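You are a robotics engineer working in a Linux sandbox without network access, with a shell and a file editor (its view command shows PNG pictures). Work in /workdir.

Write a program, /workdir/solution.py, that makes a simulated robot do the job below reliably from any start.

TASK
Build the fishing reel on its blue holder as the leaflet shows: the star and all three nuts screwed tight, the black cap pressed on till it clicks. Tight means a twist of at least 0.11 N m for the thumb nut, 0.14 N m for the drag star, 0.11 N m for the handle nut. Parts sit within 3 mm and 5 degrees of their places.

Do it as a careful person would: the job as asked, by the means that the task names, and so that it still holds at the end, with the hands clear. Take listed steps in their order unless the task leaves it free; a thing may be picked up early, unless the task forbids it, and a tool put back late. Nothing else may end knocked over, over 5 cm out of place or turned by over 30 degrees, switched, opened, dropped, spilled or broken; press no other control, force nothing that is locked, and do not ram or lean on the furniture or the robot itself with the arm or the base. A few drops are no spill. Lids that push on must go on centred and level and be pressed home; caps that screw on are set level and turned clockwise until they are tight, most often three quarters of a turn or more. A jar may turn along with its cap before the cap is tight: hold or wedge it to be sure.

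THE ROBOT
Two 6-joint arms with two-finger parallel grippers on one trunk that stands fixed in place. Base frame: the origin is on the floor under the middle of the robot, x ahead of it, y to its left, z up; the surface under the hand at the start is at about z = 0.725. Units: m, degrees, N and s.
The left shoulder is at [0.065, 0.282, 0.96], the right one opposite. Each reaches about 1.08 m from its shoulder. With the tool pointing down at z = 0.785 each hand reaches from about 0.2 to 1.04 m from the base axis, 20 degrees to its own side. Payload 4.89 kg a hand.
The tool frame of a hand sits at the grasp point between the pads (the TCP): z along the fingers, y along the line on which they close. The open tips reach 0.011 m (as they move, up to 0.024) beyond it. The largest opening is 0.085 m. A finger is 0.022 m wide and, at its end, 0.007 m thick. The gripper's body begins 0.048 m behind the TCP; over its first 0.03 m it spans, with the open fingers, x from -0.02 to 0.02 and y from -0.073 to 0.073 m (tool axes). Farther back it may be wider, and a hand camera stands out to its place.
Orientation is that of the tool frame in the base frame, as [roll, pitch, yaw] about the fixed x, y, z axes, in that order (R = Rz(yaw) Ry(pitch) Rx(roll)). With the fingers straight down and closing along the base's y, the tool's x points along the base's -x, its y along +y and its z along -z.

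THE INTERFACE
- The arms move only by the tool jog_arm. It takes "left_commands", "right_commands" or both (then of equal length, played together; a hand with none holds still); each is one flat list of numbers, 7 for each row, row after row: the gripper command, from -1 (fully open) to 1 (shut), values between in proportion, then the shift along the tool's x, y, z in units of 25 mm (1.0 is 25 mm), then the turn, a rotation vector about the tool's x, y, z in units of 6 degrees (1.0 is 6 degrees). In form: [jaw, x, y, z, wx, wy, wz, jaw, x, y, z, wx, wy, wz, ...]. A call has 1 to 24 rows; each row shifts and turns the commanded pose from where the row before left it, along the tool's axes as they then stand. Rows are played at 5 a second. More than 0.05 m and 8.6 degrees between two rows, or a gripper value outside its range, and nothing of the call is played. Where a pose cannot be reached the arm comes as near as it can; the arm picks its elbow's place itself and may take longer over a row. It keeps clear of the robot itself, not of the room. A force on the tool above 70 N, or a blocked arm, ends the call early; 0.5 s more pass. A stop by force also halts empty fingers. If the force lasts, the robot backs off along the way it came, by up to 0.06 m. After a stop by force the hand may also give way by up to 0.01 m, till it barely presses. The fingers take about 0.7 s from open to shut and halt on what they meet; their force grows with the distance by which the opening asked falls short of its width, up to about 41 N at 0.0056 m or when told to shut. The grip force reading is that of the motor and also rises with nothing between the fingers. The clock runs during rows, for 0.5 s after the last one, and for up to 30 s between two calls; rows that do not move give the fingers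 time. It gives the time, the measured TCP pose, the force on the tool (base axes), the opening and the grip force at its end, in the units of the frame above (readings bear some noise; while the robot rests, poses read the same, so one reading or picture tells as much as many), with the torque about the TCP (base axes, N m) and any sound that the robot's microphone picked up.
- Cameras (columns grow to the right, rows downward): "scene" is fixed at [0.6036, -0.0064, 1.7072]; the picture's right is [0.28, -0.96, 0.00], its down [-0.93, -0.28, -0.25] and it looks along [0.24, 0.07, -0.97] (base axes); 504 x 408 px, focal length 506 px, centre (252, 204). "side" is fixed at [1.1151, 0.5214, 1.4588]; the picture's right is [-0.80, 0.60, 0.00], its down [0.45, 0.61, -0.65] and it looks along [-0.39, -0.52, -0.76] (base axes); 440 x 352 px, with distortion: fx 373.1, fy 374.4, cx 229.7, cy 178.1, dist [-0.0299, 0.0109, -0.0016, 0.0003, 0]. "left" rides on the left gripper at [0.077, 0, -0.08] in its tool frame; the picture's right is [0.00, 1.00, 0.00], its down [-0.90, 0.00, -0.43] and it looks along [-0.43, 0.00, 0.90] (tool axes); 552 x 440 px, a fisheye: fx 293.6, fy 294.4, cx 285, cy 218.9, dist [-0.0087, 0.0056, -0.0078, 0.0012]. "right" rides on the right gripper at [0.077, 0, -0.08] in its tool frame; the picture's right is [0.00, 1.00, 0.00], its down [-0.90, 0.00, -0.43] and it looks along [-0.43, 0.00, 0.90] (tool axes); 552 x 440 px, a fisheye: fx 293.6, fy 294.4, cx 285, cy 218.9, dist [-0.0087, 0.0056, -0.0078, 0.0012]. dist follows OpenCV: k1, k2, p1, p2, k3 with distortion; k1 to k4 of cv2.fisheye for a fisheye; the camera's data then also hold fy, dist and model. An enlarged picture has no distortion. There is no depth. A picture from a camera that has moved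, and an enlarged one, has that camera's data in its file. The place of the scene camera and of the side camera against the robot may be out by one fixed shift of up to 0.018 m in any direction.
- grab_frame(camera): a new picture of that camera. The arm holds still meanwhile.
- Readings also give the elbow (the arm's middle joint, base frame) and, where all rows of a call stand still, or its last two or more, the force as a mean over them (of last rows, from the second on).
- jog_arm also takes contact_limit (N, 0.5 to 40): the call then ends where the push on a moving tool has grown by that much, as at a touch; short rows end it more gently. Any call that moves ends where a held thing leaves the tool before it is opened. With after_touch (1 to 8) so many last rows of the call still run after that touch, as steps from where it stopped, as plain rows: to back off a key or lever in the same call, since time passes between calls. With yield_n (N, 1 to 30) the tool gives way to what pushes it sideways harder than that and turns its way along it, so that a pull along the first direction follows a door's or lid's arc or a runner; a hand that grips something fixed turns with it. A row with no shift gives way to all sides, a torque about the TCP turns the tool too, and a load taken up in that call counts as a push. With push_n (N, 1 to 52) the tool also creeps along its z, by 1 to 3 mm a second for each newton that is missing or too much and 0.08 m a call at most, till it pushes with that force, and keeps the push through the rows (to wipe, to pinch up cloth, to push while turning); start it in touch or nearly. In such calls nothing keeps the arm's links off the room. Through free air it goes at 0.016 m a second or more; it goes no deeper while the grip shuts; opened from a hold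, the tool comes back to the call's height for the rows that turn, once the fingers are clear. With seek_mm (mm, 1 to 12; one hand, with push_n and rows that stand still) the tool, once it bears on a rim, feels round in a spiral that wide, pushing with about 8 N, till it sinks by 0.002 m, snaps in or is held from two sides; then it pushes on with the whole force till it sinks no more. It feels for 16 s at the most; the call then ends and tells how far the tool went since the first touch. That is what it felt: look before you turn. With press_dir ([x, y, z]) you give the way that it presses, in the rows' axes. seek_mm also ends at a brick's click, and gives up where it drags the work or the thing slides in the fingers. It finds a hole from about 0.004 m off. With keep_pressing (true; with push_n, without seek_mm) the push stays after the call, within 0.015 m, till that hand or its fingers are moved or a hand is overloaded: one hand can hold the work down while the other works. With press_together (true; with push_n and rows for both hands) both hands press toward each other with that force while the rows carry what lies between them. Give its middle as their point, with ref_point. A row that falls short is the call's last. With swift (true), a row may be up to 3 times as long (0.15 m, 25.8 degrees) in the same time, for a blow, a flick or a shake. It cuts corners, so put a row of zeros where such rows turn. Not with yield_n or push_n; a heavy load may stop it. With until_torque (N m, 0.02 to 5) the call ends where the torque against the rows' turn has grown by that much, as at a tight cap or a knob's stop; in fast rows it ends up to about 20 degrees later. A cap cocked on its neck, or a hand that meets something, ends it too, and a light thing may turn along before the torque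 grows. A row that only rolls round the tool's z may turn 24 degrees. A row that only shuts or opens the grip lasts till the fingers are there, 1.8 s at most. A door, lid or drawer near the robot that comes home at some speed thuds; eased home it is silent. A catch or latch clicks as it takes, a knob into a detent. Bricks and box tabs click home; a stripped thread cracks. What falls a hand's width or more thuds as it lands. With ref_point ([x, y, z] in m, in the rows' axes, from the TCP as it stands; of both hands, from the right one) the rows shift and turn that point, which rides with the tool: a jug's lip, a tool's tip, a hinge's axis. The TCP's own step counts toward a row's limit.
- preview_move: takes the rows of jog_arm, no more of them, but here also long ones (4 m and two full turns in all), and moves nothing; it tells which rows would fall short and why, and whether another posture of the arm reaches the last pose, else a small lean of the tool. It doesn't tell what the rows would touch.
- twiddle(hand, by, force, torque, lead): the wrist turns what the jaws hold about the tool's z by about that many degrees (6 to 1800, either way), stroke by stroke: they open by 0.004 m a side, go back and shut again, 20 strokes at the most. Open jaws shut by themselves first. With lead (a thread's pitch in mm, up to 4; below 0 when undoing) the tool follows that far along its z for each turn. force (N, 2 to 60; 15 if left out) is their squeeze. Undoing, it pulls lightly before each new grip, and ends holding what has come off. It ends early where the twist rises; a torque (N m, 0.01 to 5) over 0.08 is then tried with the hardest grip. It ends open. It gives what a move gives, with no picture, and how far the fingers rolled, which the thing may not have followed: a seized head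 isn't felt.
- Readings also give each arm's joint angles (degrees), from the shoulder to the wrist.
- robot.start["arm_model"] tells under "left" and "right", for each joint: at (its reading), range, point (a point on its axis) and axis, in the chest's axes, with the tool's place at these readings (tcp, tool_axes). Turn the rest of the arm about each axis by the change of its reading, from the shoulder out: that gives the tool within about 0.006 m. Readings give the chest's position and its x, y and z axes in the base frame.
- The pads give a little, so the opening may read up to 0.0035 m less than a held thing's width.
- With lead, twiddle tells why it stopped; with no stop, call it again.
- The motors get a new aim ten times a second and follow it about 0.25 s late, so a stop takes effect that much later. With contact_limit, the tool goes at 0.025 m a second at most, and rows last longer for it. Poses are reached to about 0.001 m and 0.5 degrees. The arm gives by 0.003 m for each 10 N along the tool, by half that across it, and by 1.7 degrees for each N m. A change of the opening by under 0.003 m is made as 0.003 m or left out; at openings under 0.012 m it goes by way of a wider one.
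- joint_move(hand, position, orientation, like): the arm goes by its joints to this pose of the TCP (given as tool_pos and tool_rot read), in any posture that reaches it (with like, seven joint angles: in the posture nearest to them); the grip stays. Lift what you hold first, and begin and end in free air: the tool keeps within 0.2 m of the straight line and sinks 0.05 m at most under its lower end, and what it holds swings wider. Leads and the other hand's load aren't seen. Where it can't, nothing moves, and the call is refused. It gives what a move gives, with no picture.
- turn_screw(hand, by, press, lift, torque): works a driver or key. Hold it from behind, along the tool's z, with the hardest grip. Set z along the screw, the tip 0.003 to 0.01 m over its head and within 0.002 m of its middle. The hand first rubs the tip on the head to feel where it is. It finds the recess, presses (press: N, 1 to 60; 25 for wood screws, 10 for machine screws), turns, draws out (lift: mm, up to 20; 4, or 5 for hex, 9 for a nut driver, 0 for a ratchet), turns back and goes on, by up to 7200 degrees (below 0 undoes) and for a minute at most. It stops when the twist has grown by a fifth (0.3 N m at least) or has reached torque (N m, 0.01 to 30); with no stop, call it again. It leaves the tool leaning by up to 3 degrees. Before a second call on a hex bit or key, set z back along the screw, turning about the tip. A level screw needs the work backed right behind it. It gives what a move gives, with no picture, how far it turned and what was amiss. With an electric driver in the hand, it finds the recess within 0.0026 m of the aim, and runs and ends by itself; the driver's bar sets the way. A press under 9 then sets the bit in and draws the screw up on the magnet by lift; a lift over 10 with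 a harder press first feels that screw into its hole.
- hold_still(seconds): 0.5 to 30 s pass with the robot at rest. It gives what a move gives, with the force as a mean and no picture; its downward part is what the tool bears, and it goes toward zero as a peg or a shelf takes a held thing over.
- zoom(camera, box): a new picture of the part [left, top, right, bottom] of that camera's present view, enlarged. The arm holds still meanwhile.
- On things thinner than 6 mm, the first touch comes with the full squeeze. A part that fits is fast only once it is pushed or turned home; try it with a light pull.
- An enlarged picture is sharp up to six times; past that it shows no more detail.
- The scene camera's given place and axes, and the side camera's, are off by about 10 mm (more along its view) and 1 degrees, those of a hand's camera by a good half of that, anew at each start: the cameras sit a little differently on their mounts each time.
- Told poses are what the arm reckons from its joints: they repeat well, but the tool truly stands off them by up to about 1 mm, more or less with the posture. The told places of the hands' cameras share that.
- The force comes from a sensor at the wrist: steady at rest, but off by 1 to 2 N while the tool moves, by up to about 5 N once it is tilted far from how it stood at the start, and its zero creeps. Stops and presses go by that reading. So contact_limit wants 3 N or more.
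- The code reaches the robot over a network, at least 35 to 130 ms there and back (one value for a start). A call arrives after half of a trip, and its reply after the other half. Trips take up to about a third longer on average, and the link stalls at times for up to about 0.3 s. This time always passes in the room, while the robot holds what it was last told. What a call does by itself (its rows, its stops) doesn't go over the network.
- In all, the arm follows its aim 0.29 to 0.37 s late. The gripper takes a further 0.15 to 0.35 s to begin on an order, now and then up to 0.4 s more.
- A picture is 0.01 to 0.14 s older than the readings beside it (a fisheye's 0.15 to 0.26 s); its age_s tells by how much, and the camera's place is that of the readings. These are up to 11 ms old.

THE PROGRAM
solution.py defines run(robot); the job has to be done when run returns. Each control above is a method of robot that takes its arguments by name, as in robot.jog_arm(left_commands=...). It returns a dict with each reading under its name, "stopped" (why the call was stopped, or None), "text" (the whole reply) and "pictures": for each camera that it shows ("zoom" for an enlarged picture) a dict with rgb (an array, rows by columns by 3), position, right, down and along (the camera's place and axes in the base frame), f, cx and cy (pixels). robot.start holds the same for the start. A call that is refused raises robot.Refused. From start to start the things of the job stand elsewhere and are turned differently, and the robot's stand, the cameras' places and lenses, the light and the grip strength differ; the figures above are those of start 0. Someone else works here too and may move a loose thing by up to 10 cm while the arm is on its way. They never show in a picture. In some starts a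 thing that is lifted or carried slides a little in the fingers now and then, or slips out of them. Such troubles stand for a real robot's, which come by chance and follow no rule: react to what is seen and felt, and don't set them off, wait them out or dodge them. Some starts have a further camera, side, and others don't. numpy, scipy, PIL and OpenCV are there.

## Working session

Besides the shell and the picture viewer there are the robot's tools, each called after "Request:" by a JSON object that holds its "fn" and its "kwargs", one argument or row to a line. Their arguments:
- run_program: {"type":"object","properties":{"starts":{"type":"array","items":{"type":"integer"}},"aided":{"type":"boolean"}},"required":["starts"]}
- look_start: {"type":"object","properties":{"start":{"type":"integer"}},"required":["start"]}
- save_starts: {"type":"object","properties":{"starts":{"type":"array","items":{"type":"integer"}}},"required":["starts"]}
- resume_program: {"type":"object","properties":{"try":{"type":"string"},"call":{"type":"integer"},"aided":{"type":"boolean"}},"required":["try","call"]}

Start 0 reads:
time: 0.0
left_tool_pos: [0.6853, 0.3061, 0.985]
left_tool_rot: [-180.0, 0.0, -180.0]
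left_wrist_force: [0.0, 0.0, 0.0]
left_wrist_torque: [0.0, 0.0, 0.0]
left_width: 0.0851
left_finger_force: 0.0
left_joint angles: [-1.9, 20.9, 0.0, 88.5, 109.4, 90.0, -1.9]
left_elbow: [0.2119, 0.418, 1.357]
right_tool_pos: [0.6047, -0.1313, 1.0117]
right_tool_rot: [180.0, 0.0, 180.0]
right_wrist_force: [0.0, 0.0, 0.0]
right_wrist_torque: [0.0, 0.0, 0.0]
right_width: 0.0851
right_finger_force: 0.1
right_joint angles: [15.4, 17.2, 0.0, 89.4, 106.7, 90.0, 15.3]
right_elbow: [0.1801, -0.3799, 1.3662]
chest position: [0.0001, -0.0001, 0.9601]
chest axes: [[1.0, 0.0, 0.0], [0.0, 1.0, 0.0], [0.0, 0.0, 1.0]]
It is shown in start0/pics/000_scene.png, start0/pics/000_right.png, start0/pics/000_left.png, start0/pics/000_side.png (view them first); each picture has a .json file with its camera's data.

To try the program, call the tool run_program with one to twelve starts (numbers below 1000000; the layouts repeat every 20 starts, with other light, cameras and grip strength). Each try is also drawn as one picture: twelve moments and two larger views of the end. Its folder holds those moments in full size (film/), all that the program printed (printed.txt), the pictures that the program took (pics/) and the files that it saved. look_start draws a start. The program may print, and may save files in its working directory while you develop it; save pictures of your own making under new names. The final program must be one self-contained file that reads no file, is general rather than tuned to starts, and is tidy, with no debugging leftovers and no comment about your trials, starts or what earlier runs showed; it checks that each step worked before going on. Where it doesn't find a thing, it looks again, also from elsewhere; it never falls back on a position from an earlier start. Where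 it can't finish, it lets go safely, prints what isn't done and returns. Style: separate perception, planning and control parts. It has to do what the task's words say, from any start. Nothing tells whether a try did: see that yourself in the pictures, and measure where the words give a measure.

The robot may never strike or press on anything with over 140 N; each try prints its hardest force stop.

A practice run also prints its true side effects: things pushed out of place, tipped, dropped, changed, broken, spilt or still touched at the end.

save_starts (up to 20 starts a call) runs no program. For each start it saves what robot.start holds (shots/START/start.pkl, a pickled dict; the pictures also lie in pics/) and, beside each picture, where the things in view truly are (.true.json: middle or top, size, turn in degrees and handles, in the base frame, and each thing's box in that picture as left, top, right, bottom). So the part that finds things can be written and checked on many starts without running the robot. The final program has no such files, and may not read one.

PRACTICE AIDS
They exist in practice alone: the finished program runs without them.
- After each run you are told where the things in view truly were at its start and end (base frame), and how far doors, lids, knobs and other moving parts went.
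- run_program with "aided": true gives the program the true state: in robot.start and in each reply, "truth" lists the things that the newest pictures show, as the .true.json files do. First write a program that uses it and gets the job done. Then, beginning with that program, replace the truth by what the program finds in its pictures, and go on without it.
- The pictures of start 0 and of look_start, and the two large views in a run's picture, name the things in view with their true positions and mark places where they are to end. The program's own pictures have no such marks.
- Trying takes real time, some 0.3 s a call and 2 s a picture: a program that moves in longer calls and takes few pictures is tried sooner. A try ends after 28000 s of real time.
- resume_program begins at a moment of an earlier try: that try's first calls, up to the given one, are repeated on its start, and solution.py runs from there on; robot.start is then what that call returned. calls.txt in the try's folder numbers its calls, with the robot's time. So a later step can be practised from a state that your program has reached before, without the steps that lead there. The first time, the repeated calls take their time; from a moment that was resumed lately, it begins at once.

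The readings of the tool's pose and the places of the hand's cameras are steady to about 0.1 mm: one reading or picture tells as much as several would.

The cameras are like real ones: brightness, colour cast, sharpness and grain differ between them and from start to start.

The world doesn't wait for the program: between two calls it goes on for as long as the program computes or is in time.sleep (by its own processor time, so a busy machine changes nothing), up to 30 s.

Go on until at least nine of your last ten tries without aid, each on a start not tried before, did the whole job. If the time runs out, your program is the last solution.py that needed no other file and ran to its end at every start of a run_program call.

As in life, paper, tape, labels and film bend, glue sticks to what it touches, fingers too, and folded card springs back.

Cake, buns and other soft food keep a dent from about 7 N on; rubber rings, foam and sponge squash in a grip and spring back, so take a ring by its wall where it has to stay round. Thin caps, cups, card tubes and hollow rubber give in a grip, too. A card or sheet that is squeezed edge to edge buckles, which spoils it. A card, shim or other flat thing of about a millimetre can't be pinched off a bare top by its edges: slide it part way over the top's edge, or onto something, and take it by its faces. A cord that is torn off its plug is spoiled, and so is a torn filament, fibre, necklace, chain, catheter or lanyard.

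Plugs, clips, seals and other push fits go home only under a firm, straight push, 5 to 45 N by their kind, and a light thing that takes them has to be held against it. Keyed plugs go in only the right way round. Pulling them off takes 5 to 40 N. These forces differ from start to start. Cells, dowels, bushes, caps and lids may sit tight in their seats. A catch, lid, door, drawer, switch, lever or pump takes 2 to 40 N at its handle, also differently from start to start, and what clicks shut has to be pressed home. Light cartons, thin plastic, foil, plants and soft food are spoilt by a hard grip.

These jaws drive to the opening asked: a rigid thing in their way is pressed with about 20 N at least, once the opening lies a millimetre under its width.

```bash
cd /workdir; ls -laR . | head -60; nproc; free -g; python3 -V; pip list 2>/dev/null | head -50
```

```text
.:
total 16
drwxr-xr-x  4 agent agent 4096 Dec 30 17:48 .
drwxr-xr-x 22 root  root  4096 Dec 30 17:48 ..
drwxr-xr-x  2 agent agent 4096 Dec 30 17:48 pics
drwxr-xr-x  3 agent agent 4096 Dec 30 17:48 start0

./pics:
total 8
drwxr-xr-x 2 agent agent 4096 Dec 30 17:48 .
drwxr-xr-x 4 agent agent 4096 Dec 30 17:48 ..

./start0:
total 12
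drwxr-xr-x 3 agent agent 4096 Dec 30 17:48 .
drwxr-xr-x 4 agent agent 4096 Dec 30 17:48 ..
drwxr-xr-x 2 agent agent 4096 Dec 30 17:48 pics

./start0/pics:
total 1292
drwxr-xr-x 2 agent agent   4096 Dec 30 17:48 .
drwxr-xr-x 3 agent agent   4096 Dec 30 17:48 ..
-rw-r--r-- 1 agent agent    272 Jan  1  1970 000_left.json
-rw-r--r-- 1 agent agent 306194 Jan  1  1970 000_left.png
-rw-r--r-- 1 agent agent    266 Jan  1  1970 000_right.json
-rw-r--r-- 1 agent agent 331756 Jan  1  1970 000_right.png
-rw-r--r-- 1 agent agent    199 Jan  1  1970 000_scene.json
-rw-r--r-- 1 agent agent 378253 Jan  1  1970 000_scene.png
-rw-r--r-- 1 agent agent    277 Jan  1  1970 000_side.json
-rw-r--r-- 1 agent agent 275609 Jan  1  1970 000_side.png
2
               total        used        free      shared  buff/cache   available
Mem:               3           0           3           0           0           3
Swap:              0           0           0
Python 3.13.15
```

View /workdir/start0/pics/000_scene.png

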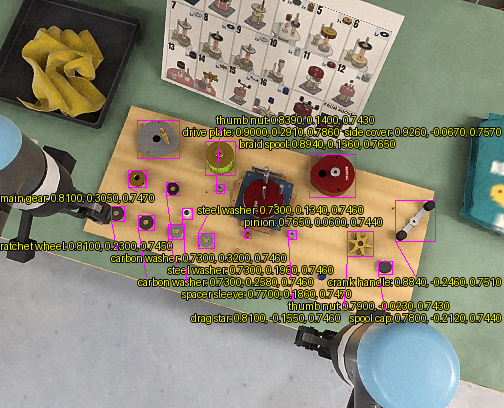

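View /workdir/start0/pics/000_right.png

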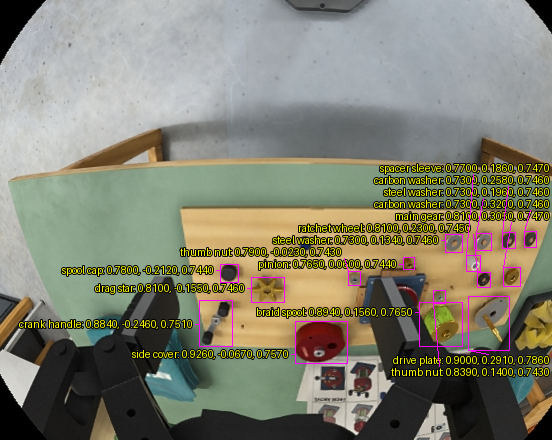

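View /workdir/start0/pics/000_left.png

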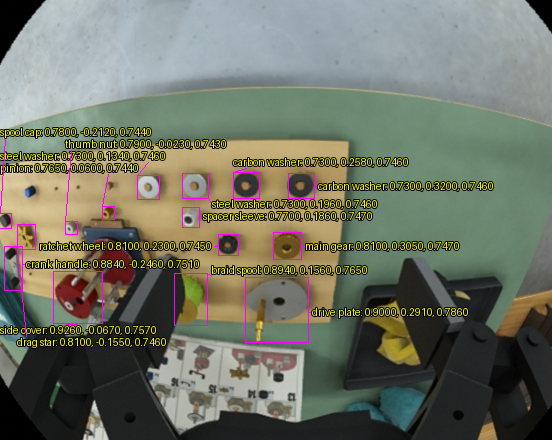

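View /workdir/start0/pics/000_side.png

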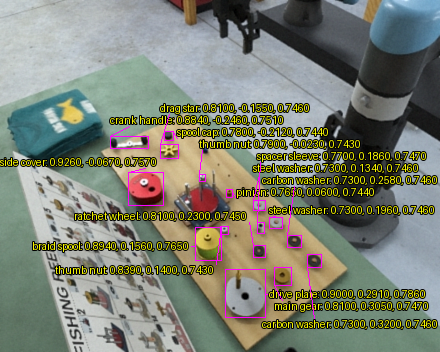

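Request:
{"fn": "save_starts", "kwargs": {
  "starts": [0,1,2,3,4,5,6,7,8,9,10,11,12,13,14,15,16,17,18,19]
}}

```text
shots/0: start.pkl, pics/000_scene.true.json, pics/000_right.true.json, pics/000_left.true.json, pics/000_side.true.json
shots/1: start.pkl, pics/000_scene.true.json, pics/000_right.true.json, pics/000_left.true.json, pics/000_side.true.json
shots/2: start.pkl, pics/000_scene.true.json, pics/000_right.true.json, pics/000_left.true.json, pics/000_side.true.json
shots/3: start.pkl, pics/000_scene.true.json, pics/000_right.true.json, pics/000_left.true.json, pics/000_side.true.json
shots/4: start.pkl, pics/000_scene.true.json, pics/000_right.true.json, pics/000_left.true.json, pics/000_side.true.json
shots/5: start.pkl, pics/000_scene.true.json, pics/000_right.true.json, pics/000_left.true.json, pics/000_side.true.json
shots/6: start.pkl, pics/000_scene.true.json, pics/000_right.true.json, pics/000_left.true.json, pics/000_side.true.json
shots/7: start.pkl, pics/000_scene.true.json, pics/000_right.true.json, pics/000_left.true.json, pics/000_side.true.json
shots/8: start.pkl, pics/000_scene.true.json, pics/000_right.true.json, pics/000_left.true.json, pics/000_side.true.json
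shots/9: start.pkl, pics/000_scene.true.json, pics/000_right.true.json, pics/000_left.true.json, pics/000_side.true.json
shots/10: start.pkl, pics/000_scene.true.json, pics/000_right.true.json, pics/000_left.true.json, pics/000_side.true.json
shots/11: start.pkl, pics/000_scene.true.json, pics/000_right.true.json, pics/000_left.true.json, pics/000_side.true.json
shots/12: start.pkl, pics/000_scene.true.json, pics/000_right.true.json, pics/000_left.true.json, pics/000_side.true.json
shots/13: start.pkl, pics/000_scene.true.json, pics/000_right.true.json, pics/000_left.true.json, pics/000_side.true.json
shots/14: start.pkl, pics/000_scene.true.json, pics/000_right.true.json, pics/000_left.true.json, pics/000_side.true.json
shots/15: start.pkl, pics/000_scene.true.json, pics/000_right.true.json, pics/000_left.true.json, pics/000_side.true.json
shots/16: start.pkl, pics/000_scene.true.json, pics/000_right.true.json, pics/000_left.true.json, pics/000_side.true.json
shots/17: start.pkl, pics/000_scene.true.json, pics/000_right.true.json, pics/000_left.true.json, pics/000_side.true.json
shots/18: start.pkl, pics/000_scene.true.json, pics/000_right.true.json, pics/000_left.true.json, pics/000_side.true.json
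shots/19: start.pkl, pics/000_scene.true.json, pics/000_right.true.json, pics/000_left.true.json, pics/000_side.true.json
```

```bash
cd /workdir; for f in start0/pics/*.json; do echo $f; cat $f; echo; done; python3 -c "import numpy, scipy, cv2, PIL; print(numpy.__version__, scipy.__version__, cv2.__version__, PIL.__version__)"; python3 -m pip list 2>/dev/null | head -50; which gcc g++ cc clang
```

```text
start0/pics/000_left.json
{"position": [0.6095, 0.3065, 1.0654], "right": [-0.0003, 1.0, 0.0001], "down": [0.9031, 0.0002, 0.4295], "along": [0.4295, 0.0002, -0.9031], "f": 293.6, "cx": 285.0, "cy": 218.9, "fy": 294.4, "dist": [-0.0087, 0.0056, -0.0078, 0.0012], "model": "fisheye", "age_s": 0.197}
start0/pics/000_right.json
{"position": [0.527, -0.131, 1.09], "right": [-0.0004, 1.0, 0.0007], "down": [0.9029, 0.0, 0.4298], "along": [0.4298, 0.0008, -0.9029], "f": 293.6, "cx": 285.0, "cy": 218.9, "fy": 294.4, "dist": [-0.0087, 0.0056, -0.0078, 0.0012], "model": "fisheye", "age_s": 0.178}
start0/pics/000_scene.json
{"position": [0.6036, -0.0064, 1.7072], "right": [0.2838, -0.9589, 0.0], "down": [-0.9296, -0.2751, -0.2454], "along": [0.2353, 0.0696, -0.9694], "f": 506.1, "cx": 252.0, "cy": 204.0, "age_s": 0.034}
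start0/pics/000_side.json
{"position": [1.1151, 0.5214, 1.4588], "right": [-0.7995, 0.6006, 0.0], "down": [0.4547, 0.6053, -0.6533], "along": [-0.3924, -0.5224, -0.7571], "f": 373.1, "cx": 229.7, "cy": 178.1, "fy": 374.4, "dist": [-0.0299, 0.0109, -0.0016, 0.0003, 0], "model": "radial", "age_s": 0.036}
2.3.5 1.16.1 4.12.0 12.3.0which: no gcc in (/usr/local/sbin:/usr/local/bin:/usr/sbin:/usr/bin:/sbin:/bin)
which: no g++ in (/usr/local/sbin:/usr/local/bin:/usr/sbin:/usr/bin:/sbin:/bin)
which: no cc in (/usr/local/sbin:/usr/local/bin:/usr/sbin:/usr/bin:/sbin:/bin)
which: no clang in (/usr/local/sbin:/usr/local/bin:/usr/sbin:/usr/bin:/sbin:/bin)
```

```bash
cd /workdir; ls shots/0 shots/0/pics; cat shots/0/pics/000_scene.true.json; echo; python3 -c "
import pickle
d=pickle.load(open('shots/0/start.pkl','rb'))
for k,v in d.items():
    if k=='pictures':
        for c,p in v.items(): print(c,{a:(b if a!='rgb' else b.shape) for a,b in p.items()})
    else: print(k,v)
"
```

```text
shots/0:
pics
start.pkl

shots/0/pics:
000_left.json
000_left.png
000_left.true.json
000_right.json
000_right.png
000_right.true.json
000_scene.json
000_scene.png
000_scene.true.json
000_side.json
000_side.png
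000_side.true.json
{"time_s": 0.0, "things": [{"name": "braid spool", "centre": [0.894, 0.156, 0.765], "size": [0.056, 0.056, 0.056], "yaw": -5.0, "tilt": 0, "foot_top_z": [0.737, 0.793], "box": [205, 141, 235, 175]}, {"name": "drive plate", "centre": [0.9, 0.291, 0.786], "size": [0.087, 0.08, 0.079], "yaw": -90.0, "tilt": 0, "foot_top_z": [0.747, 0.826], "box": [137, 120, 179, 158]}, {"name": "pinion", "centre": [0.765, 0.06, 0.744], "size": [0.013, 0.013, 0.015], "yaw": 80.0, "tilt": 0, "foot_top_z": [0.737, 0.752], "box": [244, 230, 251, 238]}, {"name": "ratchet wheel", "centre": [0.81, 0.23, 0.745], "size": [0.026, 0.026, 0.007], "yaw": -90.0, "tilt": 0, "foot_top_z": [0.742, 0.749], "box": [166, 182, 179, 195]}, {"name": "main gear", "centre": [0.81, 0.305, 0.747], "size": [0.034, 0.034, 0.01], "yaw": -90.0, "tilt": 0, "foot_top_z": [0.742, 0.752], "box": [128, 170, 146, 187]}, {"name": "carbon washer", "centre": [0.73, 0.32, 0.746], "size": [0.03, 0.03, 0.002], "yaw": -90.0, "tilt": 0, "foot_top_z": [0.745, 0.747], "box": [111, 206, 124, 221]}, {"name": "steel washer", "centre": [0.73, 0.196, 0.746], "size": [0.03, 0.03, 0.002], "yaw": -90.0, "tilt": 0, "foot_top_z": [0.745, 0.747], "box": [168, 224, 184, 239]}, {"name": "carbon washer", "centre": [0.73, 0.258, 0.746], "size": [0.03, 0.03, 0.002], "yaw": -90.0, "tilt": 0, "foot_top_z": [0.745, 0.747], "box": [138, 215, 154, 230]}, {"name": "steel washer", "centre": [0.73, 0.134, 0.746], "size": [0.03, 0.03, 0.002], "yaw": -90.0, "tilt": 0, "foot_top_z": [0.745, 0.747], "box": [198, 233, 214, 248]}, {"name": "spacer sleeve", "centre": [0.77, 0.186, 0.747], "size": [0.016, 0.016, 0.02], "yaw": -81.0, "tilt": 0, "foot_top_z": [0.737, 0.757], "box": [182, 208, 192, 219]}, {"name": "side cover", "centre": [0.926, -0.067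, 0.757], "size": [0.087, 0.08, 0.041], "yaw": 107.0, "tilt": 0, "foot_top_z": [0.737, 0.778], "box": [309, 154, 355, 197]}, {"name": "crank handle", "centre": [0.884, -0.246, 0.751], "size": [0.102, 0.018, 0.028], "yaw": 152.0, "tilt": 0, "foot_top_z": [0.737, 0.765], "box": [395, 200, 435, 241]}, {"name": "thumb nut", "centre": [0.79, -0.023, 0.743], "size": [0.016, 0.016, 0.013], "yaw": 28.0, "tilt": 0, "foot_top_z": [0.737, 0.75], "box": [288, 230, 296, 239]}, {"name": "thumb nut", "centre": [0.839, 0.14, 0.743], "size": [0.016, 0.016, 0.013], "yaw": 156.0, "tilt": 0, "foot_top_z": [0.737, 0.75], "box": [216, 184, 224, 193]}, {"name": "spool cap", "centre": [0.78, -0.212, 0.744], "size": [0.024, 0.024, 0.014], "yaw": 10.0, "tilt": 0, "foot_top_z": [0.737, 0.75], "box": [378, 261, 392, 274]}, {"name": "drag star", "centre": [0.81, -0.155, 0.746], "size": [0.05, 0.043, 0.01], "yaw": -90.0, "tilt": 0, "foot_top_z": [0.741, 0.75], "box": [347, 231, 373, 256]}]}
stopped None
text time: 0.0
left_tool_pos: [0.6853, 0.3061, 0.985]
left_tool_rot: [-180.0, 0.0, -180.0]
left_wrist_force: [0.0, 0.0, 0.0]
left_wrist_torque: [0.0, 0.0, 0.0]
left_width: 0.0851
left_finger_force: 0.0
left_joint angles: [-1.9, 20.9, 0.0, 88.5, 109.4, 90.0, -1.9]
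left_elbow: [0.2119, 0.418, 1.357]
right_tool_pos: [0.6047, -0.1313, 1.0117]
right_tool_rot: [180.0, 0.0, 180.0]
right_wrist_force: [0.0, 0.0, 0.0]
right_wrist_torque: [0.0, 0.0, 0.0]
right_width: 0.0851
right_finger_force: 0.1
right_joint angles: [15.4, 17.2, 0.0, 89.4, 106.7, 90.0, 15.3]
right_elbow: [0.1801, -0.3799, 1.3662]
chest position: [0.0001, -0.0001, 0.9601]
chest axes: [[1.0, 0.0, 0.0], [0.0, 1.0, 0.0], [0.0, 0.0, 1.0]]
time 0.0
left_tool_pos [0.6853, 0.3061, 0.985]
left_tool_rot [-180.0, 0.0, -180.0]
left_wrist_force [0.0, 0.0, 0.0]
left_wrist_torque [0.0, 0.0, 0.0]
left_width 0.0851
left_finger_force 0.0
left_joint angles [-1.9, 20.9, 0.0, 88.5, 109.4, 90.0, -1.9]
left_elbow [0.2119, 0.418, 1.357]
right_tool_pos [0.6047, -0.1313, 1.0117]
right_tool_rot [180.0, 0.0, 180.0]
right_wrist_force [0.0, 0.0, 0.0]
right_wrist_torque [0.0, 0.0, 0.0]
right_width 0.0851
right_finger_force 0.1
right_joint angles [15.4, 17.2, 0.0, 89.4, 106.7, 90.0, 15.3]
right_elbow [0.1801, -0.3799, 1.3662]
chest position [0.0001, -0.0001, 0.9601]
chest axes [[1.0, 0.0, 0.0], [0.0, 1.0, 0.0], [0.0, 0.0, 1.0]]
scene {'position': array([ 0.6036, -0.0064,  1.7072]), 'right': array([ 0.2838, -0.9589,  0.    ]), 'down': array([-0.9296, -0.2751, -0.2454]), 'along': array([ 0.2353,  0.0696, -0.9694]), 'f': 506.1, 'cx': 252.0, 'cy': 204.0, 'age_s': 0.034, 'rgb': (408, 504, 3)}
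right {'position': array([ 0.527, -0.131,  1.09 ]), 'right': array([-4.e-04,  1.e+00,  7.e-04]), 'down': array([0.9029, 0.    , 0.4298]), 'along': array([ 4.298e-01,  8.000e-04, -9.029e-01]), 'f': 293.6, 'cx': 285.0, 'cy': 218.9, 'fy': 294.4, 'dist': array([-0.0087,  0.0056, -0.0078,  0.0012]), 'model': 'fisheye', 'age_s': 0.178, 'rgb': (440, 552, 3)}
left {'position': array([0.6095, 0.3065, 1.0654]), 'right': array([-3.e-04,  1.e+00,  1.e-04]), 'down': array([9.031e-01, 2.000e-04, 4.295e-01]), 'along': array([ 4.295e-01,  2.000e-04, -9.031e-01]), 'f': 293.6, 'cx': 285.0, 'cy': 218.9, 'fy': 294.4, 'dist': array([-0.0087,  0.0056, -0.0078,  0.0012]), 'model': 'fisheye', 'age_s': 0.197, 'rgb': (440, 552, 3)}
side {'position': array([1.1151, 0.5214, 1.4588]), 'right': array([-0.7995,  0.6006,  0.    ]), 'down': array([ 0.4547,  0.6053, -0.6533]), 'along': array([-0.3924, -0.5224, -0.7571]), 'f': 373.1, 'cx': 229.7, 'cy': 178.1, 'fy': 374.4, 'dist': array([-0.0299,  0.0109, -0.0016,  0.0003,  0.    ]), 'model': 'radial', 'age_s': 0.036, 'rgb': (352, 440, 3)}
arm_model {'left': {'at': [-1.87, 20.88, 0.0, 88.48, 109.37, 89.98, -1.88], 'range': [[-170.0, 170.0], [-95.0, 112.0], [0.0, 0.0], [2.0, 164.0], [-66.0, 273.0], [-170.0, 170.0], [-175.0, 175.0]], 'point': [[0.06, 0.42, 0.0], [0.0645, 0.2821, 0.0], [0.0645, 0.2821, 0.0], [0.2116, 0.4179, 0.3971], [0.5813, 0.43, 0.2672], [0.5854, 0.303, 0.2672], [0.6854, 0.3063, 0.1672]], 'axis': [[0.0, 0.0, -1.0], [-0.0326, 0.9995, 0.0], [0.0, 0.0, 0.0], [-0.0326, 0.9995, 0.0], [0.0326, -0.9995, 0.0], [0.9995, 0.0326, 0.0002], [-0.0002, 0.0003, 1.0]], 'slides': [False, False, False, False, False, False, False], 'tcp': [0.6854, 0.3062, 0.0251], 'tool_axes': [[-1.0, 0.0003, -0.0002], [0.0003, 1.0, -0.0003], [0.0002, -0.0003, -1.0]]}, 'right':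 {'at': [15.35, 17.24, 0.0, 89.4, 106.68, 89.99, 15.35], 'range': [[-170.0, 170.0], [-95.0, 112.0], [0.0, 0.0], [2.0, 164.0], [-66.0, 273.0], [-170.0, 170.0], [-175.0, 175.0]], 'point': [[0.06, -0.42, 0.0], [0.0235, -0.2869, 0.0], [0.0235, -0.2869, 0.0], [0.1796, -0.3799, 0.4059], [0.5418, -0.2805, 0.2936], [0.5082, -0.158, 0.2936], [0.6047, -0.1315, 0.1937]], 'axis': [[0.0, 0.0, 1.0], [-0.2647, 0.9643, 0.0], [0.0, 0.0, 0.0], [-0.2647, 0.9643, 0.0], [0.2647, -0.9643, 0.0], [-0.9643, -0.2647, -0.0006], [0.0006, 0.0004, -1.0]], 'slides': [False, False, False, False, False, False, False], 'tcp': [0.6048, -0.1314, 0.0517], 'tool_axes': [[-1.0, -0.0001, -0.0006], [-0.0001, 1.0, 0.0004], [0.0006, 0.0004, -1.0]]}}
```

```bash
cd /workdir; mkdir -p tmp; python3 -c "
import pickle, cv2, numpy as np
ims=[]
for s in range(20):
    d=pickle.load(open(f'shots/{s}/start.pkl','rb'))
    im=d['pictures']['scene']['rgb']
    print(s, im.shape, list(d['pictures']), d['left_tool_pos'], d['right_tool_pos'], d['pictures']['scene']['position'], d['pictures']['scene']['f'], d['pictures']['left']['rgb'].shape, d['pictures']['left']['f'], d['chest position'])
    ims.append(cv2.resize(im,(504,408)))
for k in range(2):
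    rows=[np.hstack(ims[k*10+i*3:k*10+i*3+3]) for i in range(3)]
    cv2.imwrite(f'tmp/ov{k}.png', np.vstack(rows)[:,:,::-1])
"
```

```text
0 (408, 504, 3) ['scene', 'right', 'left', 'side'] [0.6853, 0.3061, 0.985] [0.6047, -0.1313, 1.0117] [ 0.6036 -0.0064  1.7072] 506.1 (440, 552, 3) 293.6 [0.0001, -0.0001, 0.9601]
1 (408, 504, 3) ['scene', 'right', 'left', 'side'] [0.5569, 0.2266, 1.0366] [0.5864, -0.2548, 1.0367] [0.4303 0.0541 1.7256] 560.5 (440, 552, 3) 293.6 [0.0, 0.0001, 0.9601]
2 (408, 504, 3) ['scene', 'right', 'left', 'side'] [0.5389, 0.3185, 1.0101] [0.5368, -0.1621, 1.0031] [4.8640e-01 5.0000e-04 1.7109e+00] 545.5 (440, 552, 3) 293.6 [0.0, 0.0001, 0.96]
3 (408, 504, 3) ['scene', 'right', 'left', 'side'] [0.5439, 0.1339, 1.0334] [0.6328, -0.4274, 1.0534] [ 0.4797 -0.0316  1.6659] 457.2 (440, 552, 3) 293.6 [0.0, -0.0001, 0.96]
4 (408, 504, 3) ['scene', 'right', 'left', 'side'] [0.5594, 0.3164, 1.0186] [0.5444, -0.1332, 1.0363] [ 0.604  -0.1998  1.6468] 527.8 (440, 552, 3) 293.6 [0.0001, -0.0001, 0.96]
5 (408, 504, 3) ['scene', 'right', 'left', 'side'] [0.5166, 0.3061, 0.9821] [0.6147, -0.2408, 1.043] [ 0.5971 -0.1226  1.7144] 560.5 (440, 552, 3) 293.6 [-0.0001, 0.0001, 0.9599]
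6 (408, 504, 3) ['scene', 'right', 'left', 'side'] [0.6097, 0.2429, 1.0546] [0.5911, -0.2344, 1.0217] [ 5.1080e-01 -1.3000e-03  1.7334e+00] 552.6 (440, 552, 3) 293.6 [-0.0, -0.0001, 0.9599]
7 (408, 504, 3) ['scene', 'right', 'left', 'side'] [0.5191, 0.2119, 1.063] [0.505, -0.2435, 1.0766] [0.6238 0.1668 1.7232] 522.5 (440, 552, 3) 293.6 [-0.0001, 0.0, 0.9602]
8 (408, 504, 3) ['scene', 'right', 'left', 'side'] [0.5333, 0.173, 1.0608] [0.6017, -0.2259, 1.0138] [ 0.6067 -0.0946  1.7291] 482.2 (440, 552, 3) 293.6 [0.0001, -0.0001, 0.9601]
9 (408, 504, 3) ['scene', 'right', 'left', 'side'] [0.5932, 0.299, 1.0749] [0.6215, -0.2779, 1.0053] [0.5313 0.1134 1.7275] 514.3 (440, 552, 3) 293.6 [0.0001, 0.0001, 0.9599]
10 (408, 504, 3) ['scene', 'right', 'left', 'side'] [0.6393, 0.2972, 1.082] [0.5363, -0.1633, 1.0552] [0.4639 0.0161 1.7052] 560.5 (440, 552, 3) 293.6 [0.0, -0.0001, 0.96]
11 (408, 504, 3) ['scene', 'right', 'left', 'side'] [0.6203, 0.2186, 0.9882] [0.6703, -0.3128, 1.0398] [ 0.3942 -0.0577  1.6506] 499.1 (440, 552, 3) 293.6 [0.0001, -0.0001, 0.9599]
12 (408, 504, 3) ['scene', 'right', 'left', 'side'] [0.6863, 0.2995, 1.0178] [0.5881, -0.1831, 0.9975] [ 0.526 -0.105  1.731] 488.5 (440, 552, 3) 293.6 [0.0001, -0.0002, 0.9597]
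13 (408, 504, 3) ['scene', 'right', 'left', 'side'] [0.5266, 0.1919, 1.0718] [0.5534, -0.231, 1.0573] [0.4273 0.0793 1.6841] 556.7 (440, 552, 3) 293.6 [0.0003, -0.0001, 0.9598]
14 (408, 504, 3) ['scene', 'right', 'left', 'side'] [0.5651, 0.2556, 1.0144] [0.5431, -0.139, 1.018] [0.6307 0.0498 1.7394] 536.1 (440, 552, 3) 293.6 [-0.0001, -0.0001, 0.9601]
15 (408, 504, 3) ['scene', 'right', 'left', 'side'] [0.6191, 0.196, 1.0827] [0.5716, -0.3711, 1.089] [ 0.4666 -0.1477  1.6522] 545.0 (440, 552, 3) 293.6 [-0.0, -0.0001, 0.96]
16 (408, 504, 3) ['scene', 'right', 'left', 'side'] [0.6315, 0.1755, 1.0692] [0.6009, -0.3142, 1.0753] [ 0.5178 -0.0222  1.6744] 508.7 (440, 552, 3) 293.6 [-0.0, 0.0, 0.96]
17 (408, 504, 3) ['scene', 'right', 'left', 'side'] [0.5344, 0.1692, 1.0374] [0.6777, -0.3359, 1.0518] [ 0.6058 -0.081   1.6986] 458.9 (440, 552, 3) 293.6 [-0.0001, -0.0001, 0.9598]
18 (408, 504, 3) ['scene', 'right', 'left', 'side'] [0.546, 0.253, 1.0811] [0.6644, -0.2882, 1.0318] [0.6681 0.1105 1.6984] 471.5 (440, 552, 3) 293.6 [-0.0002, -0.0001, 0.9601]
19 (408, 504, 3) ['scene', 'right', 'left', 'side'] [0.5951, 0.4129, 1.0836] [0.5358, -0.1649, 1.0861] [0.5226 0.2062 1.7144] 544.7 (440, 552, 3) 293.6 [-0.0001, 0.0001, 0.96]
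```

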